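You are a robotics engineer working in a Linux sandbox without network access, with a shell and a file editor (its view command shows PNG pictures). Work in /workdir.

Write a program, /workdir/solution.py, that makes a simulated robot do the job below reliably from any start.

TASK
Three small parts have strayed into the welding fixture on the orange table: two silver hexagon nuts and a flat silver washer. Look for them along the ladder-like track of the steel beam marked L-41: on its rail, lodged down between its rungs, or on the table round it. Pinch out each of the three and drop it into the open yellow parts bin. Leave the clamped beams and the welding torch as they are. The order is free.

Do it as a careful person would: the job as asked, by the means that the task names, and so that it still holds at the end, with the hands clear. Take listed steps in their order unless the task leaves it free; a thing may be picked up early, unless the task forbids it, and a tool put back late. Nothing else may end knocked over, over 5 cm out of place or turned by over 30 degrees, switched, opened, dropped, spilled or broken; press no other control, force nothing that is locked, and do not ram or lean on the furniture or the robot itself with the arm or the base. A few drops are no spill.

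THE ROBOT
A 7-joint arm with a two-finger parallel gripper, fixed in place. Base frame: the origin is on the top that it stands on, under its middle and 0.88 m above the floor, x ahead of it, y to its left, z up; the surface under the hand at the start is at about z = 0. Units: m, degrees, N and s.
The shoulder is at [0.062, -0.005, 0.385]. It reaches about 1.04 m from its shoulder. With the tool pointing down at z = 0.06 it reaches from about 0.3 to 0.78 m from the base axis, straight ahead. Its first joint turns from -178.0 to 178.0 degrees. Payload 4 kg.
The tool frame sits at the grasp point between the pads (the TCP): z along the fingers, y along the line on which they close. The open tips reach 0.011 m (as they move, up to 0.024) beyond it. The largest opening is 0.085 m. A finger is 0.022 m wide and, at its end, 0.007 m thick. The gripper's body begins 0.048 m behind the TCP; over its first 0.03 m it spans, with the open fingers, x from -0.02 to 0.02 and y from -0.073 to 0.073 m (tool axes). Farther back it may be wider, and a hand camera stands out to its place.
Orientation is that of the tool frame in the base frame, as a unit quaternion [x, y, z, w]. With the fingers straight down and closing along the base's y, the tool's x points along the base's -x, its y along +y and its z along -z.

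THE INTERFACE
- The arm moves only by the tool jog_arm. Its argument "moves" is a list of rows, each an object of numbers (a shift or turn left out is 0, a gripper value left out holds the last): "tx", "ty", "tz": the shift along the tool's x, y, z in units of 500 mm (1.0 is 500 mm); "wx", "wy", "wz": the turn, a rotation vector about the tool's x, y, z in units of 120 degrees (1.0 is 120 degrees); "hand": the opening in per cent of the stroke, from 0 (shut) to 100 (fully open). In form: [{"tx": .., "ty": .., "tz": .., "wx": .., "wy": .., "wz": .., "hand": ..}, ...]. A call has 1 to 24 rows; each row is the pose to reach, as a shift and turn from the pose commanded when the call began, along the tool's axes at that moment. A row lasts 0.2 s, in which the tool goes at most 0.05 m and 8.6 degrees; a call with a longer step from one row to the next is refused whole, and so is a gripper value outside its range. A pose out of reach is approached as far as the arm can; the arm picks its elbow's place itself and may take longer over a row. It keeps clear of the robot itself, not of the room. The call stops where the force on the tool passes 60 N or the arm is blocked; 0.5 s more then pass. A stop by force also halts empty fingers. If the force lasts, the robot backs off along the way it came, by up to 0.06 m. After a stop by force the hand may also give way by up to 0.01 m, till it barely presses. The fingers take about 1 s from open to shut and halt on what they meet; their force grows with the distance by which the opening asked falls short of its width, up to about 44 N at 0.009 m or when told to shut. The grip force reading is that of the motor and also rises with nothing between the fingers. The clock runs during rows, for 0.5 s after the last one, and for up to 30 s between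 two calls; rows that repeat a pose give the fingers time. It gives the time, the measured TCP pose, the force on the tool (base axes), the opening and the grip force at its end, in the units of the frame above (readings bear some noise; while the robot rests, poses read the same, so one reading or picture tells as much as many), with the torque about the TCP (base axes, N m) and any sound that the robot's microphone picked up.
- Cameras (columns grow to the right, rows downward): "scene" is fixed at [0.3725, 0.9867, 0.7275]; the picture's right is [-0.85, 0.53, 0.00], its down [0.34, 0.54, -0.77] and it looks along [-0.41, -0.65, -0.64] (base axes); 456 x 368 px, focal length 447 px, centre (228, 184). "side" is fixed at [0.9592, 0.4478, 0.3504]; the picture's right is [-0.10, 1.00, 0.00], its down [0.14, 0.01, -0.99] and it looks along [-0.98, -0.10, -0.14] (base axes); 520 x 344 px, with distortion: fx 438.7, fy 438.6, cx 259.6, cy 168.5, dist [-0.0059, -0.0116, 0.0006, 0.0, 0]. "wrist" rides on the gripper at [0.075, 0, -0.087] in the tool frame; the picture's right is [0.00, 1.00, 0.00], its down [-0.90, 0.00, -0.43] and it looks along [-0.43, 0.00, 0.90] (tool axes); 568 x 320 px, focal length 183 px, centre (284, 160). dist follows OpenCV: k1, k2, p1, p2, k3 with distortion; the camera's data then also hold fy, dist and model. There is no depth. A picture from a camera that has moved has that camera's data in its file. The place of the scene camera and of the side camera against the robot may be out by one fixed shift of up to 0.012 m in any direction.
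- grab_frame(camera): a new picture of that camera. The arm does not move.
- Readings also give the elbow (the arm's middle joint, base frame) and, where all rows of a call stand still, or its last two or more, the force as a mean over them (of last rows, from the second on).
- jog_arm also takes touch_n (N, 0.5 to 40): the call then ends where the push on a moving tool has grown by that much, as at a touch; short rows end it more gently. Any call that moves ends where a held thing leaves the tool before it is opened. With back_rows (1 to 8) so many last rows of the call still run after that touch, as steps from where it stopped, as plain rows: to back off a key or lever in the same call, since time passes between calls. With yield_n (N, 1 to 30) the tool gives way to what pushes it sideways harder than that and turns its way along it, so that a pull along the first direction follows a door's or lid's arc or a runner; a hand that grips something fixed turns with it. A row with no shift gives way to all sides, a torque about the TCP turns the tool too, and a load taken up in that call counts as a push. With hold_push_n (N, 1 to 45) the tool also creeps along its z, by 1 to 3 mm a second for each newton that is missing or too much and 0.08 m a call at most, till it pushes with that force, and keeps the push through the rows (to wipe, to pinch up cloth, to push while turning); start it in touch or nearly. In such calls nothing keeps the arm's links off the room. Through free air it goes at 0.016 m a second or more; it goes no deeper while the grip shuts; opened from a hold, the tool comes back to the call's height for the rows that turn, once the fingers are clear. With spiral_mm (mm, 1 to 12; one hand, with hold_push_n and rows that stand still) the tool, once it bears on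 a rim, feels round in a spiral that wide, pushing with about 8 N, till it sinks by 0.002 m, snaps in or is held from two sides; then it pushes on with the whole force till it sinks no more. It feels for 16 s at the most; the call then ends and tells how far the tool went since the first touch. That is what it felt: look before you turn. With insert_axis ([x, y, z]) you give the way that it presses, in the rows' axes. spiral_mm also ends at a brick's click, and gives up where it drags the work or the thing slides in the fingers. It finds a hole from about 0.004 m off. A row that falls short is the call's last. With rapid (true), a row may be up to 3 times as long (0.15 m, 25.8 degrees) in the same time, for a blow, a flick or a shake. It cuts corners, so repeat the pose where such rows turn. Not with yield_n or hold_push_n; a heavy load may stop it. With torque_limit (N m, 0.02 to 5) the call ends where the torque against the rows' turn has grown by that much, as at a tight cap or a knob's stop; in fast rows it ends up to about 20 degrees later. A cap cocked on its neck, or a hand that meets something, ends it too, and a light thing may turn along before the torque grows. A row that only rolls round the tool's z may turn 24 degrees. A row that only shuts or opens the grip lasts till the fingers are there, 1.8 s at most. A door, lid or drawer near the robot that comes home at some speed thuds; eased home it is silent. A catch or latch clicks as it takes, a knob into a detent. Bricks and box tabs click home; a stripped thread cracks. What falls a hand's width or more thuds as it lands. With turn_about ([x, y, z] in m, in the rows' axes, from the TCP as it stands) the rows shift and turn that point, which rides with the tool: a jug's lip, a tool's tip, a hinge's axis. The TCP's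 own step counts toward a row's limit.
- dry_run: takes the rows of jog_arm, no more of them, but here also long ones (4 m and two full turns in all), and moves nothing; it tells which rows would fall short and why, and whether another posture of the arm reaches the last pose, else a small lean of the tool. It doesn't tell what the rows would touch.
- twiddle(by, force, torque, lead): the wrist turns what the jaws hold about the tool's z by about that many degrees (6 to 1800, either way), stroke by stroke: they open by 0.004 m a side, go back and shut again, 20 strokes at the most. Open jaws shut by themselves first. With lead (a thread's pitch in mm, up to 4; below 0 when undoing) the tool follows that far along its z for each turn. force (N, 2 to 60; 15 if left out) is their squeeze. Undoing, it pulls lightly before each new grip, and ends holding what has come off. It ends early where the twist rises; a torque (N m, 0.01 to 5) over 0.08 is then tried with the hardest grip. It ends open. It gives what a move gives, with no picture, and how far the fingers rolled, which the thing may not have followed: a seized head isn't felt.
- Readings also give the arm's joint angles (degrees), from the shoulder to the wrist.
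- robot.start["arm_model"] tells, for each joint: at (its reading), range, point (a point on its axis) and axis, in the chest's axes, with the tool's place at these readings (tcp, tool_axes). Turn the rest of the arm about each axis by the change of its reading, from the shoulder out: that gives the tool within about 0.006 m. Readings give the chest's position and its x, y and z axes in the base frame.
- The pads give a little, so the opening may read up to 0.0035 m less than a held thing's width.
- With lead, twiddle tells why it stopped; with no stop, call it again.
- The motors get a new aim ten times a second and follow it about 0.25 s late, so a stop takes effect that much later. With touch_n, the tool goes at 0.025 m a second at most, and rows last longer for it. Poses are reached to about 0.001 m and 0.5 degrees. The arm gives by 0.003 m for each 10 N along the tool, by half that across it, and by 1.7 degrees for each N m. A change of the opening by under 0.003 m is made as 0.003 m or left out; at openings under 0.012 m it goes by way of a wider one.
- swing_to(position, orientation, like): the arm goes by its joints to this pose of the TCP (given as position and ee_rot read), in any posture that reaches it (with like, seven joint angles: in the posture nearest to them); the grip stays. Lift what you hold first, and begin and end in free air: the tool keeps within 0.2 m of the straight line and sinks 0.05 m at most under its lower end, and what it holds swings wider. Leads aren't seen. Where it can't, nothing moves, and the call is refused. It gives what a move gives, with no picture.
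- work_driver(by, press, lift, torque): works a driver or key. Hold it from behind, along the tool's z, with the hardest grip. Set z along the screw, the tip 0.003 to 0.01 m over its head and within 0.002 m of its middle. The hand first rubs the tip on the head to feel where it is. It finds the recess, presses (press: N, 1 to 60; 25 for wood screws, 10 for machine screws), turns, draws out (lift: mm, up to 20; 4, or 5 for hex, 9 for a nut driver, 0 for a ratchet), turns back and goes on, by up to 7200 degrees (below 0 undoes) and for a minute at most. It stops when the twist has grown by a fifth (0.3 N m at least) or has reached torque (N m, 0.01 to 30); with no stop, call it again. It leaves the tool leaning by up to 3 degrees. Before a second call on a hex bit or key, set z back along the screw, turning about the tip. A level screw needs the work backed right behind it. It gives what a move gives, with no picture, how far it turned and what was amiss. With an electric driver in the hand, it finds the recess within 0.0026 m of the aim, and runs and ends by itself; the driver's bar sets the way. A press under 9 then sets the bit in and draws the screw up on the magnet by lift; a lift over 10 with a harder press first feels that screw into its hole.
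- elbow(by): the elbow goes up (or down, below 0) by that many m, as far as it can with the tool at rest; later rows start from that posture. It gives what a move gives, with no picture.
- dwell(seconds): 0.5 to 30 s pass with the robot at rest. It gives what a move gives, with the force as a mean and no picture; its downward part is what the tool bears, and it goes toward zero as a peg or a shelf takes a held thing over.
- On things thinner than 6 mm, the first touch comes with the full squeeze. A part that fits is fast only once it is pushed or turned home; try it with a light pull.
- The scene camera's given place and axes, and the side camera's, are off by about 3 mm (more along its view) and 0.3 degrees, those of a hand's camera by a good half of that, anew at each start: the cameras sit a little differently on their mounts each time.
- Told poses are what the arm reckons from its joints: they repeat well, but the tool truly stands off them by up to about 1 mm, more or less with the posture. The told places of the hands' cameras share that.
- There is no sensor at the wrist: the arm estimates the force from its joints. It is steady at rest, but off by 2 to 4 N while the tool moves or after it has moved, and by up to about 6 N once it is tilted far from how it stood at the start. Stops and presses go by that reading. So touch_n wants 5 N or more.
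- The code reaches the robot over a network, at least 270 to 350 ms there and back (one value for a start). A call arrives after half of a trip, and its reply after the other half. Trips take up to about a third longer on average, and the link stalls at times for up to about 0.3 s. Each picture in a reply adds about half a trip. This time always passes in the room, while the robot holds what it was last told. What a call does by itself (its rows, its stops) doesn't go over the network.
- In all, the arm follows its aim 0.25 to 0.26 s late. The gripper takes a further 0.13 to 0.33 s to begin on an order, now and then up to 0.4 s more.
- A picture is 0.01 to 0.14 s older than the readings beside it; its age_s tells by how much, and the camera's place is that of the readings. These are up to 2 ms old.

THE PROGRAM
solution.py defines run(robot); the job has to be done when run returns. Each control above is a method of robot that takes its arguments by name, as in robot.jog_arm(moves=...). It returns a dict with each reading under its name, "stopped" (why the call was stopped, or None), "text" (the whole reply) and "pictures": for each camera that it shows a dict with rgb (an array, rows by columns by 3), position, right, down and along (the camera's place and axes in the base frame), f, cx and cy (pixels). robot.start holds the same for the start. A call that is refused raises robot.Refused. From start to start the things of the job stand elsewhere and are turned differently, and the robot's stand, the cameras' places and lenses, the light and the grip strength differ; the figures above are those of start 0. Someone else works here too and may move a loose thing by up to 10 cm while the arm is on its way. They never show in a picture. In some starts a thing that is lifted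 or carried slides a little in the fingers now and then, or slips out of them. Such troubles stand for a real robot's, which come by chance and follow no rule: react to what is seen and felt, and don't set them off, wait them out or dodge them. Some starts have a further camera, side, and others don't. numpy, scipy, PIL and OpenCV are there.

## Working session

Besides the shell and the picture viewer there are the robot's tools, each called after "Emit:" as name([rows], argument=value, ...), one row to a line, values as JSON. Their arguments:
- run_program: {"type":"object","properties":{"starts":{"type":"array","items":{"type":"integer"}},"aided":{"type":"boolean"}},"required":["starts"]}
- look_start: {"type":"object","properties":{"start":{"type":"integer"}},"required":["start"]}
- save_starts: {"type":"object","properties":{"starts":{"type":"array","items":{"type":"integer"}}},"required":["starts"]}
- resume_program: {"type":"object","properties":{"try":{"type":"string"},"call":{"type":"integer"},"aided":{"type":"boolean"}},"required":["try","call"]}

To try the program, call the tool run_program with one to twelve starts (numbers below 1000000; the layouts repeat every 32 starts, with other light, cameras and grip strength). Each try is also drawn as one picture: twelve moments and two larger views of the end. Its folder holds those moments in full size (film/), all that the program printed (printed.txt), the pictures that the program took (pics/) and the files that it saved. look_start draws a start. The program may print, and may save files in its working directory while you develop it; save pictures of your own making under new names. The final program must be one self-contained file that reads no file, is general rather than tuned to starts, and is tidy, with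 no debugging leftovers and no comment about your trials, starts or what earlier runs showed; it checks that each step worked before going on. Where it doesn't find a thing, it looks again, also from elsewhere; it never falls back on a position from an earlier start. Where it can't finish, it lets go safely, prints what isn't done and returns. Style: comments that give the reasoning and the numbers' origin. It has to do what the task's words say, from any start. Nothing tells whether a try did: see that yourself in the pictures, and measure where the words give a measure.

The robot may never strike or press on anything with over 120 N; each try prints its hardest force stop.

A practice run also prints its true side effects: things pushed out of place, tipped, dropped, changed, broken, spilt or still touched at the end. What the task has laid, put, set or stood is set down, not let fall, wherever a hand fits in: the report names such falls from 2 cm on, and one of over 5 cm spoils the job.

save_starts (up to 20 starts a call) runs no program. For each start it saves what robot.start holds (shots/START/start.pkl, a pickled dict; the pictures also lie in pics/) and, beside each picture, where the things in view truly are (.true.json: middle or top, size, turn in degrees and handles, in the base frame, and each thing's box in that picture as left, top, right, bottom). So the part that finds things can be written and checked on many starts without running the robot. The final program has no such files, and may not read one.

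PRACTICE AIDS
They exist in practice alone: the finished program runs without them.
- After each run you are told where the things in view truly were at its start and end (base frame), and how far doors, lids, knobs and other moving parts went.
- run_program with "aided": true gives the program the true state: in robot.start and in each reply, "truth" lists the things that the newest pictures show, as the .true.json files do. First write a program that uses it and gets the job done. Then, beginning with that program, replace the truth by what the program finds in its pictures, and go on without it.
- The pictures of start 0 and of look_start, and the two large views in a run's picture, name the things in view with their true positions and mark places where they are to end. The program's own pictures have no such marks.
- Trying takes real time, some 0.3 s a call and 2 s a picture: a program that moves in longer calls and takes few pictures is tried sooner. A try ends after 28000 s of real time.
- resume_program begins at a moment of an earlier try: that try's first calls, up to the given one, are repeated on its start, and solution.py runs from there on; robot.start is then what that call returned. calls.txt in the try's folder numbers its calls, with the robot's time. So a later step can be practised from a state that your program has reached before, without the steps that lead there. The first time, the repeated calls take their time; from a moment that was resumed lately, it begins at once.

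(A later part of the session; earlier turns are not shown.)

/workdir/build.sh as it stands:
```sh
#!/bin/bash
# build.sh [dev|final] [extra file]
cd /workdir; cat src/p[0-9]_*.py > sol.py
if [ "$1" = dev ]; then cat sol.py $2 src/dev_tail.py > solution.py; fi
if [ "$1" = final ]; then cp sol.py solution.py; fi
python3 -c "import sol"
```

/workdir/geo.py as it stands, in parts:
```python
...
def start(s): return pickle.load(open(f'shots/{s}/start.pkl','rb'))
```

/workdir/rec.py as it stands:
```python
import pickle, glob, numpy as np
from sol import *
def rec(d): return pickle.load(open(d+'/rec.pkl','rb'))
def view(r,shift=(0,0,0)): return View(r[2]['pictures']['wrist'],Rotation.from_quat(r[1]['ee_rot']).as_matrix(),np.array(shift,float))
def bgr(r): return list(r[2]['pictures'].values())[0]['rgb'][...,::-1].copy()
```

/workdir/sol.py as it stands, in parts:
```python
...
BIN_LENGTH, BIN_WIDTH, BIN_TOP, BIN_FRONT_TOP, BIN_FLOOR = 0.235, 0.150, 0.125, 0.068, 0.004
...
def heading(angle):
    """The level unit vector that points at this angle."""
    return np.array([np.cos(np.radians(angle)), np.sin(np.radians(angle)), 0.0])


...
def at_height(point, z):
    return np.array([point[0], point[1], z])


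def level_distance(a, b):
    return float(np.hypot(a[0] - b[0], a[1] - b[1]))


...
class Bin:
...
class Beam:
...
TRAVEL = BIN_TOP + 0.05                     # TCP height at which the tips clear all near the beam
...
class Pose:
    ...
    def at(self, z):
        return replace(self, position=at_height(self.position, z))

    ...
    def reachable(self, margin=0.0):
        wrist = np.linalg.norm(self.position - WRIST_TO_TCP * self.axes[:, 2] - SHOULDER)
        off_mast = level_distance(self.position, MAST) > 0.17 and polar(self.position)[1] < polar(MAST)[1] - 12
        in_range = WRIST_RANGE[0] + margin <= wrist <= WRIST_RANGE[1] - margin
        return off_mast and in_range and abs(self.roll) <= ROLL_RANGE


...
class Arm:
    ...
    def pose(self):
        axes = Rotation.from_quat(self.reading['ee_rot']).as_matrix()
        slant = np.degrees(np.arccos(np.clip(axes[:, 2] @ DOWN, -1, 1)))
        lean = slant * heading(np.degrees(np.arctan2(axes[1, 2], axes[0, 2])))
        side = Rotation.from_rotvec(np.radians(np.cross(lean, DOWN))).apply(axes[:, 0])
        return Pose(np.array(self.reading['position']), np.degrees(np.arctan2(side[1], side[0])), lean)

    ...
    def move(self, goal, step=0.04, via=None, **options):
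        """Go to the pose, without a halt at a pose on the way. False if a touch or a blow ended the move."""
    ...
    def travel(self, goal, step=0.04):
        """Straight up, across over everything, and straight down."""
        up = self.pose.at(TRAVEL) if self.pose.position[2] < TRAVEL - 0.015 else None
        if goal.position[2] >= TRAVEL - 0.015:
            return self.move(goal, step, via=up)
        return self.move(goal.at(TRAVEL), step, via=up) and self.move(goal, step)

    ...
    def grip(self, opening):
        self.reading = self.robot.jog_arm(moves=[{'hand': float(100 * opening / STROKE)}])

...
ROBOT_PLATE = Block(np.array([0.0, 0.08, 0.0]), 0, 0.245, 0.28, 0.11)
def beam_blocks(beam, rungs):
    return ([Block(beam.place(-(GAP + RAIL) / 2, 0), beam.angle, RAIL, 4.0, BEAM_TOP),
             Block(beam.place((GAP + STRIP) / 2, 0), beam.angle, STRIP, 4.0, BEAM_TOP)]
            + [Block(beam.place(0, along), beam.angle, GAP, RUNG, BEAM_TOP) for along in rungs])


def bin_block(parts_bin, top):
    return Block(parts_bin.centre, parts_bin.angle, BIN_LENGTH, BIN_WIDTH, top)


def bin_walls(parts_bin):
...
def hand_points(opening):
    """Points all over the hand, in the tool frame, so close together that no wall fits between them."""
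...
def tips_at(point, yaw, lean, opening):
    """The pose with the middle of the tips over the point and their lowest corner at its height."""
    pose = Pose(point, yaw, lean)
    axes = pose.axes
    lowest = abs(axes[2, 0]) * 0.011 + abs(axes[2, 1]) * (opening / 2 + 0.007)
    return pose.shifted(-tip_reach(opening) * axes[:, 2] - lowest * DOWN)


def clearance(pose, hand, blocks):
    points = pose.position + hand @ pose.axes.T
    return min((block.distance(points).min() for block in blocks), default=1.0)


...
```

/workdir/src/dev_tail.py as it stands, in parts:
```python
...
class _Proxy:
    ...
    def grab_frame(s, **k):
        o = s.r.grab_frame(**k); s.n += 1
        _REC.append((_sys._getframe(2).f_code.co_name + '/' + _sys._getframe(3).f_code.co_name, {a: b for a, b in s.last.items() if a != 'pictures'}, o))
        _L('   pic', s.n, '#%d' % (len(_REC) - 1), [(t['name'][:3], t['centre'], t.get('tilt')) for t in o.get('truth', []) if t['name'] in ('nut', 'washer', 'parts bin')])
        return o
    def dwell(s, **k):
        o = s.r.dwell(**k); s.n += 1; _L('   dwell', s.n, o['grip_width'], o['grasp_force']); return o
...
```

```bash
cd /workdir && cat > src/x_settle.py <<'E'

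def run(robot):
    arm=Arm(robot); out=open('settle.txt','w')
    T=robot.start['truth']
    A=abs([t for t in T if t['name']=='washer'][0]['yaw']+90)<10
    ang=0 if A else -90
    def nut(near):
        o=robot.grab_frame(camera='wrist')
        c=[t for t in o['truth'] if t['name']=='nut']
        return min(c,key=lambda t:np.linalg.norm(np.array(t['centre'])-near),default=None)
    n=max([t for t in T if t['name']=='nut'],key=lambda t:t['centre'][2]); p=np.array(n['centre'])
    for off in (0,5,10,15,20,25,-8,-12,-17):
        for _ in range(3):
            arm.travel(Pose(at_height(p,0.165),ang)); arm.grip(0.027)
            n=nut(p); p=np.array(n['centre'])
            if abs(p[2]-0.074)>0.002 or n['tilt']>5: print('nut off',n['centre'],n['tilt']); return
            base=n['yaw']+90+off
            yaw=min((base+60*j for j in range(-6,7)),key=lambda y:abs(y-ang))
            g=tips_at(at_height(p,0.07),yaw,np.zeros(3),0.027)
            arm.move(g.at(0.125)); n=nut(p)
            if level_distance(n['centre'],p)<0.002: break
            p=np.array(n['centre'])
        z=g.position[2]
        arm.move(g.at(z+0.006),touch_n=8); arm.move(g.at(z-0.005),step=0.001,touch_n=5)
        arm.grip(0); t0=arm.reading['time']; ws=[arm.opening]
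        for _ in range(9):
            arm.reading=robot.dwell(seconds=0.5); ws.append(arm.opening)
        f=arm.reading['grasp_force']; t1=arm.reading['time']
        arm.grip(0.027); arm.move(arm.pose.at(0.165)); m=nut(p)
        print(off,f,round(t1-t0,1),[round(w*1000,1) for w in ws],n['yaw'],m['yaw'],np.round((np.array(m['centre'])-p)*1000,1),file=out,flush=True)
        p=np.array(m['centre'])
E
./build.sh dev src/x_settle.py
```

```text
(no output)
```

Emit:
run_program(starts=[1,9,18], aided=true)

```text
start 1: the program ran to its end; ended at 242 s after 186 calls; force stops 0; side effects: none; picture: runs/020_start1/film.png
truly, at the start (base frame, m): nut middle [0.235, 0.4, 0.004], turned -90.0 degrees; parts bin middle [0.001, 0.617, 0.063], turned -85.0 degrees; nut middle [0.202, 0.565, 0.074], turned -90.0 degrees; washer middle [0.192, 0.265, 0.071], turned -90.0 degrees
truly, at the end (base frame, m): nut middle [0.235, 0.4, 0.004], turned -90.0 degrees; parts bin middle [0.001, 0.617, 0.063], turned -85.0 degrees; nut middle [0.181, 0.505, 0.074], turned -92.0 degrees; washer middle [0.192, 0.265, 0.071], turned -90.0 degrees; steel beam workpiece middle [0.222, 0.415, 0.045], turned -90.0 degrees; side pusher pad middle [0.307, 0.165, 0.05], slid to 0.001 (shut -0.022, open 0.003); steel beam workpiece middle [0.572, 0.415, 0.045], turned -90.0 degrees
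truly, parts that move: side pusher pad slides from -22 (shut) to 3 (open) mm: 1 at the start, 1 to 1 on the way, 1 at the end; toggle clamp arm turns from -3 (shut) to 78 (open) degrees: -0.1 at the start, -0.1 to -0.1 on the way, -0.1 at the end

start 9: the program ran to its end; ended at 242 s after 181 calls; force stops 0; side effects: none; picture: runs/020_start9/film.png
truly, at the start (base frame, m): nut middle [0.235, 0.4, 0.004], turned -90.0 degrees; parts bin middle [0.006, 0.544, 0.063], turned 72.0 degrees; nut middle [0.202, 0.565, 0.074], turned -90.0 degrees; washer middle [0.192, 0.265, 0.071], turned -90.0 degrees; steel beam workpiece middle [0.572, 0.415, 0.045], turned -90.0 degrees; side pusher pad middle [0.307, 0.165, 0.05], slid to 0.001 (shut -0.022, open 0.003); side pusher pad middle [0.657, 0.165, 0.05], slid to 0.001 (shut -0.022, open 0.003); steel beam workpiece middle [0.222, 0.415, 0.045], turned -90.0 degrees
truly, at the end (base frame, m): nut middle [0.235, 0.4, 0.004], turned -90.0 degrees; parts bin middle [0.006, 0.544, 0.063], turned 72.0 degrees; nut middle [0.202, 0.574, 0.074], turned -108.0 degrees; washer middle [0.192, 0.265, 0.071], turned -90.0 degrees; side pusher pad middle [0.307, 0.625, 0.05], slid to 0.001 (shut -0.022, open 0.003); steel beam workpiece middle [0.222, 0.415, 0.045], turned -90.0 degrees; steel beam workpiece middle [0.572, 0.415, 0.045], turned -90.0 degrees; toggle clamp arm middle [0.131, 0.995, 0.133], turned to -0.1 degrees (shut -3.0, open 78.0); side pusher pad middle [0.307, 0.165, 0.05], slid to 0.001 (shut -0.022, open 0.003)
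truly, parts that move: side pusher pad slides from -22 (shut) to 3 (open) mm: 1 at the start, 1 to 1 on the way, 1 at the end; toggle clamp arm turns from -3 (shut) to 78 (open) degrees: -0.1 at the start, -0.1 to -0.1 on the way, -0.1 at the end

start 18: the program ran to its end; ended at 242 s after 181 calls; force stops 0; side effects: none; picture: runs/020_start18/film.png
truly, at the start (base frame, m): nut middle [0.235, 0.45, 0.004], turned -90.0 degrees; parts bin middle [0.02, 0.641, 0.063], turned -25.0 degrees; nut middle [0.202, 0.615, 0.074], turned -90.0 degrees; washer middle [0.192, 0.315, 0.071], turned -90.0 degrees
truly, at the end (base frame, m): nut middle [0.235, 0.45, 0.004], turned -90.0 degrees; parts bin middle [0.006, 0.733, 0.063], turned -25.0 degrees; nut middle [0.201, 0.616, 0.074], turned -92.0 degrees; washer middle [0.192, 0.315, 0.071], turned -90.0 degrees; side pusher pad middle [0.307, 0.675, 0.05], slid to 0.001 (shut -0.022, open 0.003); steel beam workpiece middle [0.222, 0.465, 0.045], turned -90.0 degrees; steel beam workpiece middle [0.572, 0.465, 0.045], turned -90.0 degrees; side pusher pad middle [0.307, 0.215, 0.05], slid to 0.001 (shut -0.022, open 0.003); toggle clamp arm middle [0.131, 1.045, 0.133], turned to -0.1 degrees (shut -3.0, open 78.0)
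truly, parts that move: side pusher pad slides from -22 (shut) to 3 (open) mm: 1 at the start, 1 to 1 on the way, 1 at the end; toggle clamp arm turns from -3 (shut) to 78 (open) degrees: -0.1 at the start, -0.1 to -0.1 on the way, -0.1 at the end
```

```bash
cd /workdir && cat runs/020_*/settle.txt
```

```text
0 22.9 11.8 [18.9, 18.9, 18.9, 18.9, 18.9, 18.9, 18.9, 18.9, 18.9, 18.9] -90.0 -90.0 [ 0. -1.  0.]
5 22.5 11.7 [18.4, 18.4, 18.4, 18.4, 18.4, 18.4, 18.4, 18.4, 18.4, 18.4] -90.0 -90.0 [0. 0. 0.]
10 23.1 11.8 [18.4, 18.4, 18.4, 18.4, 18.4, 18.4, 18.4, 18.4, 18.4, 18.4] -90.0 -91.0 [ 0. -1.  0.]
15 22.6 11.9 [17.9, 17.9, 17.9, 17.9, 17.9, 17.9, 17.9, 17.9, 17.9, 17.9] -91.0 -92.0 [ 0. -1.  0.]
20 22.7 11.8 [16.3, 16.3, 16.3, 16.3, 16.3, 16.3, 16.3, 16.3, 16.3, 16.3] -92.0 -101.0 [ 0. -1.  0.]
25 23.2 11.8 [16.3, 16.3, 16.3, 16.3, 16.3, 16.3, 16.3, 16.3, 16.3, 16.3] -101.0 -105.0 [-1. -1.  0.]
-8 22.9 11.8 [18.4, 18.4, 18.4, 18.4, 18.4, 18.4, 18.4, 18.4, 18.4, 18.4] -105.0 -105.0 [0. 0. 0.]
-12 22.8 11.7 [18.4, 18.4, 18.4, 18.4, 18.4, 18.4, 18.4, 18.4, 18.4, 18.4] -105.0 -105.0 [ 0. -1.  0.]
-17 22.5 11.7 [16.3, 16.3, 16.3, 16.3, 16.3, 16.3, 16.3, 16.3, 16.3, 16.3] -105.0 -92.0 [0. 0. 0.]
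0 35.4 11.6 [18.9, 18.9, 18.9, 18.9, 18.9, 18.9, 18.9, 18.9, 18.9, 18.9] -90.0 -90.0 [0. 0. 0.]
5 35.6 11.6 [18.4, 18.4, 18.4, 18.4, 18.4, 18.4, 18.4, 18.4, 18.4, 18.4] -90.0 -90.0 [0. 0. 0.]
10 35.3 11.5 [18.4, 18.4, 18.4, 18.4, 18.4, 18.4, 18.4, 18.4, 18.4, 18.4] -90.0 -91.0 [0. 0. 0.]
15 35.6 11.7 [18.0, 18.0, 18.0, 18.0, 18.0, 18.0, 18.0, 18.0, 18.0, 18.0] -91.0 -92.0 [-1. -1.  0.]
20 35.8 11.5 [16.3, 16.3, 16.3, 16.3, 16.3, 16.3, 16.3, 16.3, 16.3, 16.3] -92.0 -103.0 [1. 1. 0.]
25 35.7 11.6 [16.3, 16.3, 16.3, 16.3, 16.3, 16.3, 16.3, 16.3, 16.3, 16.3] -103.0 -107.0 [0. 1. 0.]
-8 35.3 11.6 [18.4, 18.4, 18.4, 18.4, 18.4, 18.4, 18.4, 18.4, 18.4, 18.4] -107.0 -107.0 [0. 0. 0.]
-12 36.2 11.5 [18.0, 18.0, 18.0, 18.0, 18.0, 18.0, 18.0, 18.0, 18.0, 18.0] -107.0 -106.0 [0. 0. 0.]
-17 36.3 11.6 [16.3, 16.3, 16.3, 16.3, 16.3, 16.3, 16.3, 16.3, 16.3, 16.3] -106.0 -92.0 [-1.  0.  0.]
0 30.9 12.0 [18.9, 18.9, 18.9, 18.9, 18.9, 18.9, 18.9, 18.9, 18.9, 18.9] -90.0 -90.0 [0. 1. 0.]
5 30.5 12.0 [18.3, 18.3, 18.3, 18.3, 18.3, 18.3, 18.3, 18.3, 18.3, 18.3] -90.0 -91.0 [0. 1. 0.]
10 30.6 12.0 [18.3, 18.3, 18.3, 18.3, 18.3, 18.3, 18.3, 18.3, 18.3, 18.3] -91.0 -92.0 [-1.  1.  0.]
15 30.9 12.0 [16.5, 16.5, 16.5, 16.5, 16.5, 16.5, 16.5, 16.5, 16.5, 16.5] -92.0 -108.0 [1. 2. 0.]
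20 30.9 12.0 [15.9, 15.9, 15.9, 15.9, 15.9, 15.9, 15.9, 15.9, 15.9, 15.9] -108.0 -118.0 [-1.  1.  0.]
25 31.0 12.0 [15.9, 15.9, 15.9, 15.9, 15.9, 15.9, 15.9, 15.9, 15.9, 15.9] -118.0 -123.0 [1. 0. 0.]
-8 30.7 12.0 [18.3, 18.3, 18.3, 18.3, 18.3, 18.3, 18.3, 18.3, 18.3, 18.3] -123.0 -122.0 [0. 1. 0.]
-12 30.8 12.0 [18.3, 18.3, 18.3, 18.3, 18.3, 18.3, 18.3, 18.3, 18.3, 18.3] -122.0 -122.0 [0. 1. 0.]
-17 31.0 12.0 [16.5, 16.5, 16.5, 16.5, 16.5, 16.5, 16.5, 16.5, 16.5, 16.5] -122.0 -108.0 [0. 1. 0.]
```

```bash
cd /workdir && cat > src/x_carry.py <<'E'

def run(robot):
    arm=Arm(robot); out=open('carry.txt','w')
    T=robot.start['truth']; ang=0
    n=max([t for t in T if t['name']=='nut'],key=lambda t:t['centre'][2]); p=np.array(n['centre'])
    home=np.array([0.42,p[1]-0.165,0.0])
    def nut(near):
        o=robot.grab_frame(camera='wrist')
        c=[t for t in o['truth'] if t['name']=='nut' and (t['centre'][2]>0.05 or t['centre'][0]>0.29)]
        return min(c,key=lambda t:np.linalg.norm(np.array(t['centre'])-near),default=None)
    first=int(abs(robot.start['position'][0])*1e4)%2
    for k in range(20):
        c=('corner','flat')[(k+first)%2]
        for _ in range(3):
            arm.travel(Pose(at_height(p,0.175),ang)); arm.grip(0.029)
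            n=nut(p)
            if n is None:
                arm.travel(Pose(at_height(home,0.3),ang)); n=nut(p)
            if n is None: print('gone',file=out); return
            p=np.array(n['centre']); floor=0.07 if p[2]>0.05 else 0.0
            if not floor and not (0.315<p[0]<0.47 and abs(p[1]-home[1])<0.17): print('nut off',n['centre'],n['tilt'],file=out); return
            side=5<n['tilt']<175
            base=n['yaw']+90+(30 if c=='flat' else 0)
            yaw=min((base+60*j for j in range(-6,7)),key=lambda y:abs(y-ang))
            g=tips_at(at_height(p,floor),yaw,np.zeros(3),0.029)
            arm.move(g.at(0.125)); n=nut(p)
            if n and level_distance(n['centre'],p)<0.002: break
        z=g.position[2]
        arm.move(g.at(z+0.01)); arm.move(g.at(z-0.005),step=0.001,touch_n=5)
        arm.grip(0)
        w0,f0=arm.opening,arm.reading['grasp_force']; t0=arm.reading['time']; lost=False; rel=None; ws=[]
        if w0<0.004: arm.grip(0.029); continue
        try:
            arm.travel(Pose(at_height(home+[0,0.08,0],0.175),yaw+60),step=0.03); ws.append(arm.opening)
            arm.move(Pose(at_height(home-[0,0.08,0],0.175),yaw),step=0.03); ws.append(arm.opening)
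            arm.move(Pose(at_height(home,0.175),ang),step=0.03); n=nut(arm.pose.position); rel=np.round((np.array(n['centre'])-arm.pose.position)*1000,1).tolist()
            arm.move(Pose(at_height(home,0.027),ang),touch_n=6); ws.append(arm.opening)
        except Slipped: lost=True
        print('side' if side else c,w0,f0,'LOST' if lost else 'ok',round(arm.reading['time']-t0,1),round(arm.pose.position[2],3),ws,rel,file=out,flush=True)
        p=at_height(arm.pose.position,0.004)
        arm.grip(0.029); arm.move(arm.pose.at(0.175))
E
./build.sh dev src/x_carry.py
```

```text
(no output)
```

Emit:
run_program(starts=[1,2,6,9,18,53,54,55], aided=true)

```text
start 1: the program ran to its end; ended at 291 s after 193 calls; force stops 4, the hardest at 60 N; side effects: none; picture: runs/021_start1/film.png
truly, at the start (base frame, m): nut middle [0.235, 0.4, 0.004], turned -90.0 degrees; parts bin middle [0.001, 0.617, 0.063], turned -85.0 degrees; nut middle [0.202, 0.565, 0.074], turned -90.0 degrees; washer middle [0.192, 0.265, 0.071], turned -90.0 degrees
truly, at the end (base frame, m): nut middle [0.235, 0.4, 0.004], turned -90.0 degrees; parts bin middle [0.001, 0.617, 0.063], turned -85.0 degrees; nut middle [0.424, 0.409, 0.004], turned -64.0 degrees; washer middle [0.192, 0.265, 0.071], turned -90.0 degrees; steel beam workpiece middle [0.572, 0.415, 0.045], turned -90.0 degrees; steel beam workpiece middle [0.222, 0.415, 0.045], turned -90.0 degrees; side pusher pad middle [0.307, 0.165, 0.05], slid to 0.001 (shut -0.022, open 0.003); welding torch middle [0.369, -0.013, 0.016], turned -50.0 degrees; torch cable middle [0.801, 0.301, -0.156]
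truly, parts that move: side pusher pad slides from -22 (shut) to 3 (open) mm: 1 at the start, 1 to 1 on the way, 1 at the end; toggle clamp arm turns from -3 (shut) to 78 (open) degrees: -0.1 at the start, -0.1 to -0.1 on the way, -0.1 at the end; welding torch trigger slides from 0 (shut) to 4 (open) mm: -0 at the start, -0 to -0 on the way, -0 at the end

start 2: the program ran to its end; ended at 300 s after 193 calls; force stops 0; side effects: none; picture: runs/021_start2/film.png
truly, at the start (base frame, m): nut middle [0.235, 0.45, 0.004], turned -90.0 degrees; parts bin middle [-0.008, 0.767, 0.063], turned -144.0 degrees; nut middle [0.202, 0.615, 0.074], turned -90.0 degrees; washer middle [0.192, 0.315, 0.071], turned -90.0 degrees; steel beam workpiece middle [0.222, 0.465, 0.045], turned -90.0 degrees; side pusher pad middle [0.307, 0.215, 0.05], slid to 0.001 (shut -0.022, open 0.003); side pusher pad middle [0.307, 0.675, 0.05], slid to 0.001 (shut -0.022, open 0.003)
truly, at the end (base frame, m): parts bin middle [-0.008, 0.767, 0.063], turned -144.0 degrees; nut middle [0.424, 0.461, 0.008], turned -73.0 degrees; washer middle [0.192, 0.315, 0.071], turned -90.0 degrees; steel beam workpiece middle [0.572, 0.465, 0.045], turned -90.0 degrees; steel beam workpiece middle [0.222, 0.465, 0.045], turned -90.0 degrees; side pusher pad middle [0.307, 0.675, 0.05], slid to 0.001 (shut -0.022, open 0.003); side pusher pad middle [0.307, 0.215, 0.05], slid to 0.001 (shut -0.022, open 0.003); welding torch middle [0.369, 0.037, 0.016], turned -50.0 degrees; torch cable middle [0.801, 0.351, -0.156]
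truly, parts that move: side pusher pad slides from -22 (shut) to 3 (open) mm: 1 at the start, 1 to 1 on the way, 1 at the end; toggle clamp arm turns from -3 (shut) to 78 (open) degrees: -0.1 at the start, -0.1 to -0.1 on the way, -0.1 at the end; welding torch trigger slides from 0 (shut) to 4 (open) mm: -0 at the start, -0 to -0 on the way, -0 at the end

start 6: the program ran to its end; ended at 318 s after 205 calls; force stops 1, the hardest at 60 N; side effects: none; picture: runs/021_start6/film.png
truly, at the start (base frame, m): nut middle [0.235, 0.4, 0.004], turned -90.0 degrees; parts bin middle [0.004, 0.781, 0.063], turned -175.0 degrees; nut middle [0.202, 0.565, 0.074], turned -90.0 degrees; washer middle [0.192, 0.265, 0.071], turned -90.0 degrees; side pusher pad middle [0.307, 0.165, 0.05], slid to 0.001 (shut -0.022, open 0.003); steel beam workpiece middle [0.221, 0.415, 0.045], turned -90.0 degrees; steel beam workpiece middle [0.571, 0.415, 0.045], turned -90.0 degrees
truly, at the end (base frame, m): nut middle [0.235, 0.4, 0.004], turned -90.0 degrees; parts bin middle [0.004, 0.781, 0.063], turned -175.0 degrees; nut middle [0.423, 0.4, 0.004], turned -88.0 degrees; washer middle [0.192, 0.265, 0.071], turned -90.0 degrees; steel beam workpiece middle [0.571, 0.415, 0.045], turned -90.0 degrees; steel beam workpiece middle [0.221, 0.415, 0.045], turned -90.0 degrees; side pusher pad middle [0.307, 0.165, 0.05], slid to 0.001 (shut -0.022, open 0.003); welding torch middle [0.369, -0.013, 0.016], turned -50.0 degrees; torch cable middle [0.801, 0.301, -0.156]
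truly, parts that move: side pusher pad slides from -22 (shut) to 3 (open) mm: 1 at the start, 1 to 1 on the way, 1 at the end; toggle clamp arm turns from -3 (shut) to 78 (open) degrees: -0.1 at the start, -0.1 to -0.1 on the way, -0.1 at the end; welding torch trigger slides from 0 (shut) to 4 (open) mm: -0 at the start, -0 to -0 on the way, -0 at the end

start 9: the program ran to its end; ended at 314 s after 198 calls; force stops 3, the hardest at 60 N; side effects: none; picture: runs/021_start9/film.png
truly, at the start (base frame, m): nut middle [0.235, 0.4, 0.004], turned -90.0 degrees; parts bin middle [0.006, 0.544, 0.063], turned 72.0 degrees; nut middle [0.202, 0.565, 0.074], turned -90.0 degrees; washer middle [0.192, 0.265, 0.071], turned -90.0 degrees; steel beam workpiece middle [0.572, 0.415, 0.045], turned -90.0 degrees; side pusher pad middle [0.307, 0.165, 0.05], slid to 0.001 (shut -0.022, open 0.003); side pusher pad middle [0.657, 0.165, 0.05], slid to 0.001 (shut -0.022, open 0.003); steel beam workpiece middle [0.222, 0.415, 0.045], turned -90.0 degrees
truly, at the end (base frame, m): 
truly, parts that move: side pusher pad slides from -22 (shut) to 3 (open) mm: 1 at the start, 1 to 1 on the way, 1 at the end; toggle clamp arm turns from -3 (shut) to 78 (open) degrees: -0.1 at the start, -0.1 to -0.1 on the way, -0.1 at the end; welding torch trigger slides from 0 (shut) to 4 (open) mm: -0 at the start, -0 to -0 on the way, -0 at the end

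start 18: the program ran to its end; ended at 114 s after 76 calls; force stops 1, the hardest at 60 N; side effects: none; picture: runs/021_start18/film.png
truly, at the start (base frame, m): nut middle [0.235, 0.45, 0.004], turned -90.0 degrees; parts bin middle [0.02, 0.641, 0.063], turned -25.0 degrees; nut middle [0.202, 0.615, 0.074], turned -90.0 degrees; washer middle [0.192, 0.315, 0.071], turned -90.0 degrees
truly, at the end (base frame, m): nut middle [0.235, 0.45, 0.004], turned -90.0 degrees; parts bin middle [0.02, 0.641, 0.063], turned -25.0 degrees; nut middle [0.317, 0.275, 0.004], turned 87.0 degrees; washer middle [0.192, 0.315, 0.071], turned -90.0 degrees; steel beam workpiece middle [0.572, 0.465, 0.045], turned -90.0 degrees; side pusher pad middle [0.307, 0.215, 0.05], slid to 0.001 (shut -0.022, open 0.003); steel beam workpiece middle [0.222, 0.465, 0.045], turned -90.0 degrees; welding torch trigger middle [0.38, 0.075, 0.017], slid to -0.0 (shut 0.0, open 0.004); welding torch middle [0.369, 0.037, 0.016], turned -50.0 degrees; side pusher pad middle [0.307, 0.675, 0.05], slid to 0.001 (shut -0.022, open 0.003)
truly, parts that move: side pusher pad slides from -22 (shut) to 3 (open) mm: 1 at the start, 1 to 1 on the way, 1 at the end; toggle clamp arm turns from -3 (shut) to 78 (open) degrees: -0.1 at the start, -0.1 to -0.1 on the way, -0.1 at the end; welding torch trigger slides from 0 (shut) to 4 (open) mm: -0 at the start, -0 to -0 on the way, -0 at the end

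start 53: the program ran to its end; ended at 270 s after 187 calls; force stops 2, the hardest at 60 N; side effects: none; picture: runs/021_start53/film.png
truly, at the start (base frame, m): nut middle [0.235, 0.4, 0.004], turned -90.0 degrees; parts bin middle [-0.002, 0.518, 0.063], turned -118.0 degrees; nut middle [0.202, 0.565, 0.074], turned -90.0 degrees; washer middle [0.192, 0.265, 0.071], turned -90.0 degrees; steel beam workpiece middle [0.222, 0.415, 0.045], turned -90.0 degrees
truly, at the end (base frame, m): nut middle [0.235, 0.4, 0.004], turned -90.0 degrees; parts bin middle [-0.002, 0.518, 0.063], turned -118.0 degrees; nut middle [0.422, 0.4, 0.004], turned -111.0 degrees; washer middle [0.192, 0.265, 0.071], turned -90.0 degrees; steel beam workpiece middle [0.572, 0.415, 0.045], turned -90.0 degrees; steel beam workpiece middle [0.222, 0.415, 0.045], turned -90.0 degrees; side pusher pad middle [0.307, 0.625, 0.05], slid to 0.001 (shut -0.022, open 0.003); side pusher pad middle [0.307, 0.165, 0.05], slid to 0.001 (shut -0.022, open 0.003); welding torch trigger middle [0.38, 0.025, 0.017], slid to -0.0 (shut 0.0, open 0.004); welding torch middle [0.369, -0.013, 0.016], turned -50.0 degrees; torch cable middle [0.801, 0.301, -0.156]
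truly, parts that move: side pusher pad slides from -22 (shut) to 3 (open) mm: 1 at the start, 1 to 1 on the way, 1 at the end; toggle clamp arm turns from -3 (shut) to 78 (open) degrees: -0.1 at the start, -0.1 to -0.1 on the way, -0.1 at the end; welding torch trigger slides from 0 (shut) to 4 (open) mm: -0 at the start, -0 to -0 on the way, -0 at the end

start 54: the program ran to its end; ended at 88 s after 47 calls; force stops 0; side effects: none; picture: runs/021_start54/film.png
truly, at the start (base frame, m): nut middle [0.235, 0.45, 0.004], turned -90.0 degrees; parts bin middle [-0.008, 0.751, 0.063], turned -151.0 degrees; nut middle [0.202, 0.615, 0.074], turned -90.0 degrees; washer middle [0.192, 0.315, 0.071], turned -90.0 degrees; steel beam workpiece middle [0.222, 0.465, 0.045], turned -90.0 degrees; side pusher pad middle [0.307, 0.215, 0.05], slid to 0.001 (shut -0.022, open 0.003)
truly, at the end (base frame, m): nut middle [0.235, 0.45, 0.004], turned -90.0 degrees; parts bin middle [-0.008, 0.751, 0.063], turned -151.0 degrees; nut middle [0.486, 0.432, 0.004], turned -49.0 degrees; washer middle [0.192, 0.315, 0.071], turned -90.0 degrees; steel beam workpiece middle [0.572, 0.465, 0.045], turned -90.0 degrees; steel beam workpiece middle [0.222, 0.465, 0.045], turned -90.0 degrees; side pusher pad middle [0.307, 0.675, 0.05], slid to 0.001 (shut -0.022, open 0.003); side pusher pad middle [0.307, 0.215, 0.05], slid to 0.001 (shut -0.022, open 0.003); welding torch trigger middle [0.38, 0.075, 0.017], slid to -0.0 (shut 0.0, open 0.004); welding torch middle [0.369, 0.037, 0.016], turned -50.0 degrees
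truly, parts that move: side pusher pad slides from -22 (shut) to 3 (open) mm: 1 at the start, 1 to 1 on the way, 1 at the end; toggle clamp arm turns from -3 (shut) to 78 (open) degrees: -0.1 at the start, -0.1 to -0.1 on the way, -0.1 at the end; welding torch trigger slides from 0 (shut) to 4 (open) mm: -0 at the start, -0 to -0 on the way, -0 at the end

start 55: the program ran to its end; ended at 332 s after 205 calls; force stops 3, the hardest at 60 N; side effects: none; picture: runs/021_start55/film.png
truly, at the start (base frame, m): nut middle [0.235, 0.4, 0.004], turned -90.0 degrees; parts bin middle [-0.019, 0.766, 0.063], turned 179.0 degrees; nut middle [0.202, 0.565, 0.074], turned -90.0 degrees; washer middle [0.192, 0.265, 0.071], turned -90.0 degrees; steel beam workpiece middle [0.222, 0.415, 0.045], turned -90.0 degrees
truly, at the end (base frame, m): nut middle [0.235, 0.4, 0.004], turned -90.0 degrees; parts bin middle [-0.019, 0.766, 0.063], turned 179.0 degrees; nut middle [0.423, 0.409, 0.004], turned 116.0 degrees; washer middle [0.192, 0.265, 0.071], turned -90.0 degrees; steel beam workpiece middle [0.572, 0.415, 0.045], turned -90.0 degrees; steel beam workpiece middle [0.222, 0.415, 0.045], turned -90.0 degrees; side pusher pad middle [0.307, 0.625, 0.05], slid to 0.001 (shut -0.022, open 0.003); side pusher pad middle [0.307, 0.165, 0.05], slid to 0.001 (shut -0.022, open 0.003); welding torch middle [0.369, -0.013, 0.016], turned -50.0 degrees; torch cable middle [0.801, 0.301, -0.156]
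truly, parts that move: side pusher pad slides from -22 (shut) to 3 (open) mm: 1 at the start, 1 to 1 on the way, 1 at the end; toggle clamp arm turns from -3 (shut) to 78 (open) degrees: -0.1 at the start, -0.1 to -0.1 on the way, -0.1 at the end; welding torch trigger slides from 0 (shut) to 4 (open) mm: -0 at the start, -0 to -0 on the way, -0 at the end
```

```bash
cd /workdir && for f in runs/021_*/carry.txt; do echo "$f: $(awk '{printf "%s%s ", substr($1,1,1), ($4=="LOST"? "-LOST@"$5"s,z"$6 : ($4=="ok"? "" : "["$0"]"))}' $f)"; done; cat runs/021_*/carry.txt | awk '{print $1,$4}' | sort | uniq -c
```

```text
runs/021_start1/carry.txt: f c 
runs/021_start18/carry.txt: f f-LOST@5.7s,z0.175 n[nut off [0.317, 0.275, 0.004] 0] 
runs/021_start2/carry.txt: f f 
runs/021_start53/carry.txt: c 
runs/021_start54/carry.txt: f c f-LOST@7.6s,z0.175 n[nut off [0.486, 0.432, 0.004] 0] 
runs/021_start55/carry.txt: f c s s 
runs/021_start6/carry.txt: c f c c 
runs/021_start9/carry.txt: f c c c f g[gone] 
     10 corner ok
      2 flat LOST
      9 flat ok
      1 gone 
      1 nut 0.275,
      1 nut 0.432,
      2 side ok
```

```bash
cd /workdir && sed -n 18,46p runs/021_start1/log.txt | sed -E "s/\('par[^)]*\)//; s/\('was[^)]*\)//" | cut -c1-200; cat runs/021_start{18,54,9}/carry.txt
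```

```text
   jog 18 1 {} 29.0 t 36.5 [0.4232, 0.3993, 0.1743] F [1.1, 0.0, -1.3] 0.0292 0.0 [46, 45, -2, 84, 2, 51, -50]  
   pic 19 #3 [('nut', [0.235, 0.4, 0.004], 0), , ('nut', [0.427, 0.396, 0.004], 0), ]
   jog 20 2 {}  t 38.2 [0.4261, 0.3959, 0.1249] F [0.0, 0.7, -0.6] 0.0292 0.3 [45, 50, -3, 86, 3, 45, -47]  
   pic 21 #4 [('nut', [0.235, 0.4, 0.004], 0), , ('nut', [0.427, 0.396, 0.004], 0), ]
   jog 22 3 {}  t 40.1 [0.4279, 0.3961, 0.0337] F [0.2, 0.4, -0.6] 0.0292 0.0 [46, 59, -2, 86, 3, 35, -47]  
   jog 23 15 {'touch_n': 5}  t 43.8 [0.4275, 0.396, 0.0243] F [0.9, -0.5, 0.2] 0.0292 0.1 [46, 60, -2, 86, 3, 34, -47] ose now lies on the row's line, as far along as the tool got 
   jog 24 1 {} 0.0 t 45.5 [0.4277, 0.3964, 0.0249] F [1.0, 0.7, 0.2] 0.0189 23.0 [46, 60, -2, 86, 3, 34, -47]  
   jog 25 14 {}  t 49.1 [0.4197, 0.4806, 0.1744] F [1.3, 0.4, -1.5] 0.0189 22.6 [45, 53, -17, 68, 16, 60, -1]  
   jog 26 8 {}  t 51.5 [0.4196, 0.3193, 0.1749] F [1.7, 0.2, -0.3] 0.0179 22.9 [40, 39, -2, 98, 2, 43, -41]  
   jog 27 3 {}  t 52.9 [0.4202, 0.4006, 0.1736] F [0.5, -0.3, -0.8] 0.0179 22.2 [48, 45, -1, 85, 1, 51, -49]  
   pic 28 #5 [('nut', [0.235, 0.4, 0.004], 0), , ('nut', [0.419, 0.4, 0.154], 0), ]
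   jog 29 4 {'touch_n': 6}  t 59.8 [0.4197, 0.3995, 0.0428] F [0.6, 0.0, -0.1] 0.0179 22.8 [48, 58, 0, 87, 1, 36, -49] ose now lies on the row's line, as far along as the tool got 
   jog 30 1 {} 29.0 t 61.3 [0.4198, 0.399, 0.0426] F [1.8, -1.9, -1.3] 0.0288 0.0 [48, 58, 0, 87, 1, 36, -49]  
   jog 31 4 {}  t 63.0 [0.4198, 0.3988, 0.176] F [0.7, 0.5, -1.6] 0.0292 0.0 [48, 44, 0, 85, 1, 51, -48]  
   jog 32 1 {}  t 64.0 [0.4196, 0.3995, 0.1738] F [1.6, 0.9, -0.5] 0.0292 0.2 [47, 45, -1, 85, 0, 50, -48]  
   jog 33 1 {} 29.0 t 65.1 [0.4198, 0.3994, 0.174] F [1.6, 0.9, -0.5] 0.0292 0.1 [47, 45, -1, 85, 0, 50, -48]  
   pic 34 #6 [('nut', [0.235, 0.4, 0.004], 0), , ('nut', [0.421, 0.4, 0.009], 49), ]
   jog 35 2 {}  t 66.8 [0.4209, 0.3999, 0.1249] F [1.2, -0.3, 0.4] 0.0292 0.0 [49, 49, 1, 87, -1, 44, -52]  
   pic 36 #7 [('nut', [0.235, 0.4, 0.004], 0), , ('nut', [0.421, 0.4, 0.009], 49), ]
   jog 37 3 {}  t 68.7 [0.4216, 0.4034, 0.0412] F [-1.7, -0.2, 11.8] 0.0313 1.2 [48, 58, 0, 87, -2, 35, -51]  
   jog 38 23 {'touch_n': 5}  t 70.8 [0.4221, 0.4078, 0.0412] F [0.3, 0.4, 4.6] 0.026 1.1 [48, 58, 0, 86, -2, 34, -51] ose now lies on the row's line, as far along as the tool got 
   jog 39 1 {} 0.0 t 72.2 [0.423, 0.4093, 0.0421] F [1.3, 2.9, 3.9] 0.0 18.7 [48, 58, 0, 86, -2, 34, -51]  
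   jog 40 1 {} 29.0 t 74.2 [0.4232, 0.4061, 0.0403] F [1.2, -4.1, -1.9] 0.0299 0.1 [48, 58, 0, 87, -2, 34, -51]  
   jog 41 5 {}  t 76.1 [0.4201, 0.4009, 0.1744] F [0.6, 0.6, -0.7] 0.0288 0.1 [48, 45, 0, 85, 0, 51, -48]  
   jog 42 1 {} 29.0 t 77.1 [0.4201, 0.4009, 0.1743] F [0.6, 0.5, -0.6] 0.0288 0.1 [48, 45, 0, 85, 0, 51, -48]  
   pic 43 #8 [('nut', [0.235, 0.4, 0.004], 0), , ('nut', [0.424, 0.404, 0.004], 0), ]
   jog 44 4 {}  t 79.2 [0.4238, 0.4039, 0.1243] F [0.8, 0.0, -0.2] 0.0288 0.0 [44, 50, -6, 85, 7, 46, -28]  
   pic 45 #9 [('nut', [0.235, 0.4, 0.004], 0), , ('nut', [0.424, 0.404, 0.004], 0), ]
   jog 46 3 {}  t 81.1 [0.4202, 0.4115, 0.0443] F [-7.4, 3.2, 16.1] 0.0331 5.2 [45, 59, -6, 85, 7, 36, -27]  
flat 0.016 36.0 ok 14.1 0.042 [0.016, 0.016, 0.016] [-0.1, 0.2, -20.4]
flat 0.016 35.8 LOST 5.7 0.175 [0.016] None
nut off [0.317, 0.275, 0.004] 0
flat 0.0161 43.9 ok 14.2 0.042 [0.0161, 0.0161, 0.0161] [-2.6, 0.3, -17.1]
corner 0.0189 43.8 ok 14.5 0.042 [0.0189, 0.0189, 0.0189] [-0.3, -0.1, -20.1]
flat 0.0161 44.3 LOST 7.6 0.175 [0.0161, 0.0161] None
nut off [0.486, 0.432, 0.004] 0
flat 0.0159 30.5 ok 14.2 0.042 [0.0159, 0.0159, 0.0159] [-0.4, 0.5, -19.5]
corner 0.0189 30.7 ok 14.7 0.042 [0.0189, 0.0189, 0.0189] [0.2, 0.4, -19.3]
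corner 0.0189 30.4 ok 14.5 0.042 [0.0189, 0.0189, 0.0189] [-3.8, 1.4, -21.0]
corner 0.0189 30.5 ok 14.6 0.042 [0.0165, 0.0165, 0.0165] [0.7, 0.9, -19.9]
flat 0.0159 31.0 ok 14.7 0.042 [0.0159, 0.0159, 0.0159] [-0.5, 0.5, -18.4]
gone
```

```bash
cd /workdir && ./build.sh dev; grep "^measure\|^plan_drag\|^feel_down" runs/019_start55/log.txt | tail -20 | sed -E "s/'(kind|top|score|position|yaw|lean)': //g; s/, \[[-0-9., ]+\], \['\.'.*//" | cut -c1-150; grep "^fit_bin" runs/019_start55/log.txt | tail -1; python3 - <<'E'
from rec import *
R=rec('/workdir/runs/019_start55')
idx=[i for i,r in enumerate(R) if 'home_in' in r[0]]
ims=[cv2.resize(bgr(R[i])[0:200,134:434],None,fx=1.6,fy=1.6,interpolation=cv2.INTER_CUBIC) for i in (idx[-7],idx[-1])]
cv2.imwrite('/workdir/my/d55.png',np.hstack(ims))
E
```

```text
plan_drag [{[0.0768, 0.7568, 0.0349], -5.25, [-14.2966, 8.3432, -0.0]}, [0.0432, -0.0252, 0.0]] 11.6s
feel_down 0.0014 3.5s
measure [{'nut', [0.0652, 0.7608, 0.0057], 129.1822}
plan_drag [{[0.0789, 0.7559, 0.0346], 14.75, [-21.6345, 23.2583, -0.0]}, [0.0352, -0.0355, 0.0]] 8.4s
feel_down None 3.8s
measure [{'nut', [0.0649, 0.7604, 0.0061], 146.7253}
plan_drag [{[0.0787, 0.7555, 0.0346], 14.75, [-21.6345, 23.2583, -0.0]}, [0.0352, -0.0355, 0.0]] 8.9s
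feel_down None 3.6s
measure [{'nut', [0.0646, 0.76, 0.0064], 146.9557}
plan_drag [{[0.0766, 0.756, 0.0349], 174.75, [-14.2966, 8.3432, 0.0]}, [0.0432, -0.0252, 0.0]] 9.8s
feel_down -0.003 3.9s
measure [{'nut', [0.0661, 0.7588, 0.006], 151.3653}
plan_drag [{[0.0791, 0.7568, 0.0346], 14.75, [-21.6345, 23.2583, -0.0]}, [0.0352, -0.0355, 0.0]] 3.1s
feel_down None 3.7s
measure [{'nut', [0.0663, 0.759, 0.0054], 140.4356}
plan_drag [{[0.079, 0.7588, 0.0349], 344.75, [-12.6306, 10.699, -0.0]}, [0.0432, -0.0252, 0.0]] 2.8s
feel_down 0.0021 3.5s
measure [{'nut', [0.0659, 0.7588, 0.0073], 139.2625}
measure [{'nut', [0.0657, 0.7586, 0.0084], 146.0165}
measure [{'nut', [0.0657, 0.7589, 0.0067], 133.8807}
fit_bin {'centre': [-0.0205, 0.7662, 0.0], 'angle': 269.5, 'score': 0.6813} 0.6s
```

View /workdir/my/d55.png

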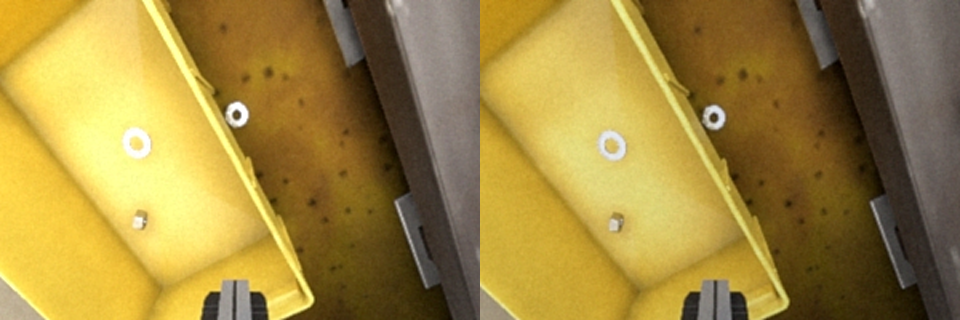

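```bash
cd /workdir && n=$(grep -n "^plan_drag" runs/019_start55/log.txt | head -1 | cut -d: -f1); sed -n "$((n-2)),$((n+12))p" runs/019_start55/log.txt | sed -E "s/ose now lies.*/TOUCH/" | cut -c1-150
```

```text
measure [{'kind': 'nut', 'top': [0.0648, 0.7608, 0.0075], 'score': 128.861}, [0.0001, 0.0001], ['.', '.', '.']] 0.3s
plan_grasp None 11.5s
plan_drag [{'position': [0.0768, 0.7568, 0.0349], 'yaw': -5.25, 'lean': [-14.2966, 8.3432, -0.0]}, [0.0432, -0.0252, 0.0]] 11.6s
   jog 109 1 {} 0.0 t 238.9 [0.0267, 0.7571, 0.174] F [0.3, -0.3, -0.8] 0.0 21.2 [94, 70, 5, 30, -5, 71, -31]  
   jog 110 10 {}  t 241.9 [0.0765, 0.7567, 0.1747] F [-0.2, -0.4, -0.9] 0.0 21.0 [83, 74, 5, 22, -20, 78, -84]  
   jog 111 2 {'touch_n': 8}  t 244.8 [0.0767, 0.7568, 0.1248] F [0.1, -1.4, 0.7] 0.0 21.3 [83, 77, 4, 24, -20, 74, -83]  
   jog 112 3 {'touch_n': 8}  t 249.1 [0.0774, 0.7567, 0.041] F [0.0, -0.6, -0.5] 0.0 21.0 [83, 84, 4, 23, -20, 68, -81]  
   jog 113 14 {'touch_n': 5}  t 251.9 [0.0768, 0.7568, 0.0363] F [0.9, -0.4, 0.3] 0.0 20.6 [83, 84, 4, 23, -20, 67, -81] TOUCH
feel_down 0.0014 3.5s
   jog 114 1 {}  t 252.9 [0.0765, 0.7567, 0.0359] F [0.4, -0.4, 2.4] 0.0 20.6 [83, 84, 4, 23, -20, 67, -81]  
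   jog 115 13 {'touch_n': 20}  t 256.3 [0.1202, 0.7325, 0.0326] F [-0.8, -0.4, -0.5] 0.0 20.6 [79, 80, 2, 34, -20, 62, -75]  
   jog 116 4 {}  t 258.0 [0.1198, 0.7305, 0.1745] F [-0.5, -0.9, -1.4] 0.0 21.0 [80, 68, 3, 34, -19, 73, -79]  
drag None 19.0s
   jog 117 11 {}  t 261.1 [0.0268, 0.6973, 0.1831] F [1.6, -1.0, -0.4] 0.0 20.9 [93, 67, 1, 33, -1, 80, -33]  
   pic 118 #40 []
```

```bash
cd /workdir && cat > t10.py <<'E'
from sol import *
beam=Beam(np.array([0.2415,0.45,0]),-0.25,1); B=Bin(np.array([-0.0205,0.7662,0]),269.5,1)
blocks=[*beam_blocks(beam,[]),*bin_walls(B),bin_block(B,BIN_FRONT_TOP),ROBOT_PLATE]
p=np.array([0.065,0.7595,0.0])
for op in (0.027,0.023):
  hand=hand_points(op); res=[]
  for yaw in (-15,-5,0,5,15,165,175,180,185,195):
    x,y=heading(yaw),heading(yaw-90)
    for s in (-15,-10,-5,0,5,10,15):
      for t in range(-30,31,5):
        for dx in (-6,-3,0,3,6):
            pose=tips_at(p+dx*x/1000,yaw,s*y+t*x,op)
            res.append((round(clearance(pose,hand,blocks)*1000,1),yaw,s,t,dx,bool(pose.reachable()),bool(pose.at(TRAVEL).reachable())))
  res.sort(reverse=True)
  print(op,'any',res[:4]); print(' low reach',[r for r in res if r[5]][:6]); print(' both',[r for r in res if r[5] and r[6]][:8])
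E
python3 t10.py; python3 - <<'E'
import json,glob
for f in glob.glob('/workdir/shots/23/pics/*scene*.true.json'):
    d=json.load(open(f)); d=d if isinstance(d,list) else d.get('things',d)
    print([t for t in d if t['name']=='parts bin'])
E
```

```text
0.027 any [(np.float64(6.4), 180, 5, 25, -6, False, False), (np.float64(6.4), 180, 0, 25, -6, False, False), (np.float64(6.0), 180, -5, 25, -6, False, False), (np.float64(5.8), 180, 10, 25, -6, True, True)]
 low reach [(np.float64(5.8), 180, 10, 25, -6, True, True), (np.float64(5.7), 185, 15, 25, -6, True, True), (np.float64(4.2), 175, 10, 25, -6, True, True), (np.float64(3.4), 180, 15, 25, -6, True, True), (np.float64(3.0), 180, 10, 25, -3, True, True), (np.float64(2.9), 185, 15, 25, -3, True, True)]
 both [(np.float64(5.8), 180, 10, 25, -6, True, True), (np.float64(5.7), 185, 15, 25, -6, True, True), (np.float64(4.2), 175, 10, 25, -6, True, True), (np.float64(3.4), 180, 15, 25, -6, True, True), (np.float64(3.0), 180, 10, 25, -3, True, True), (np.float64(2.9), 185, 15, 25, -3, True, True), (np.float64(2.8), 175, 15, 25, -6, True, True), (np.float64(2.6), 180, 15, 25, -3, True, True)]
0.023 any [(np.float64(6.4), 180, 5, 25, -6, False, False), (np.float64(6.4), 180, 0, 25, -6, False, False), (np.float64(6.1), 180, -5, 25, -6, False, False), (np.float64(5.9), 175, -10, 25, -6, False, False)]
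 low reach [(np.float64(5.5), 180, 10, 25, -6, True, True), (np.float64(5.2), 185, 15, 25, -6, True, True), (np.float64(4.4), 175, 10, 25, -6, True, True), (np.float64(3.1), 180, 10, 25, -3, True, True), (np.float64(3.0), 185, 15, 25, -3, True, True), (np.float64(3.0), 180, 15, 25, -6, True, True)]
 both [(np.float64(5.5), 180, 10, 25, -6, True, True), (np.float64(5.2), 185, 15, 25, -6, True, True), (np.float64(4.4), 175, 10, 25, -6, True, True), (np.float64(3.1), 180, 10, 25, -3, True, True), (np.float64(3.0), 185, 15, 25, -3, True, True), (np.float64(3.0), 180, 15, 25, -6, True, True), (np.float64(2.3), 180, 15, 25, -3, True, True), (np.float64(2.3), 175, 15, 25, -6, True, True)]
[{'name': 'parts bin', 'centre': [-0.019, 0.766, 0.063], 'size': [0.15, 0.235, 0.125], 'yaw': 179.0, 'tilt': 0, 'foot_top_z': [0.0, 0.125], 'handles': [[-0.017, 0.88, 0.065]], 'box': [317, 145, 436, 233]}]
```

```bash
cd /workdir && grep "^parts_in_bin\|^plan_release" runs/019_start58/log.txt | cut -c1-130; python3 - <<'E'
from rec import *
R=rec('/workdir/runs/019_start58')
idx=[i for i,r in enumerate(R) if 'look_into_bin' in r[0]]
ims=[cv2.resize(bgr(R[i])[0:180,174:394],None,fx=1.6,fy=1.6,interpolation=cv2.INTER_CUBIC) for i in idx[:4]]
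cv2.imwrite('/workdir/my/b58.png',np.hstack(ims))
E
```

```text
parts_in_bin [[-0.008, 0.7367, 0.008]] 0.0s
plan_release {'position': [0.0262, 0.7605, 0.0666], 'yaw': 358.0, 'lean': [-0.5654, 7.98, 0.0]} 0.0s
parts_in_bin [[-0.0071, 0.7371, 0.008]] 0.0s
plan_release {'position': [0.0262, 0.7605, 0.0667], 'yaw': 358.0, 'lean': [-0.5654, 7.98, 0.0]} 0.0s
parts_in_bin [[-0.007, 0.7363, 0.008]] 0.0s
plan_release {'position': [0.0262, 0.7605, 0.0667], 'yaw': 358.0, 'lean': [-0.5654, 7.98, 0.0]} 0.0s
parts_in_bin [[-0.0098, 0.7367, 0.008], [0.026, 0.7645, 0.008]] 0.0s
parts_in_bin [[-0.0076, 0.7345, 0.008]] 0.0s
```

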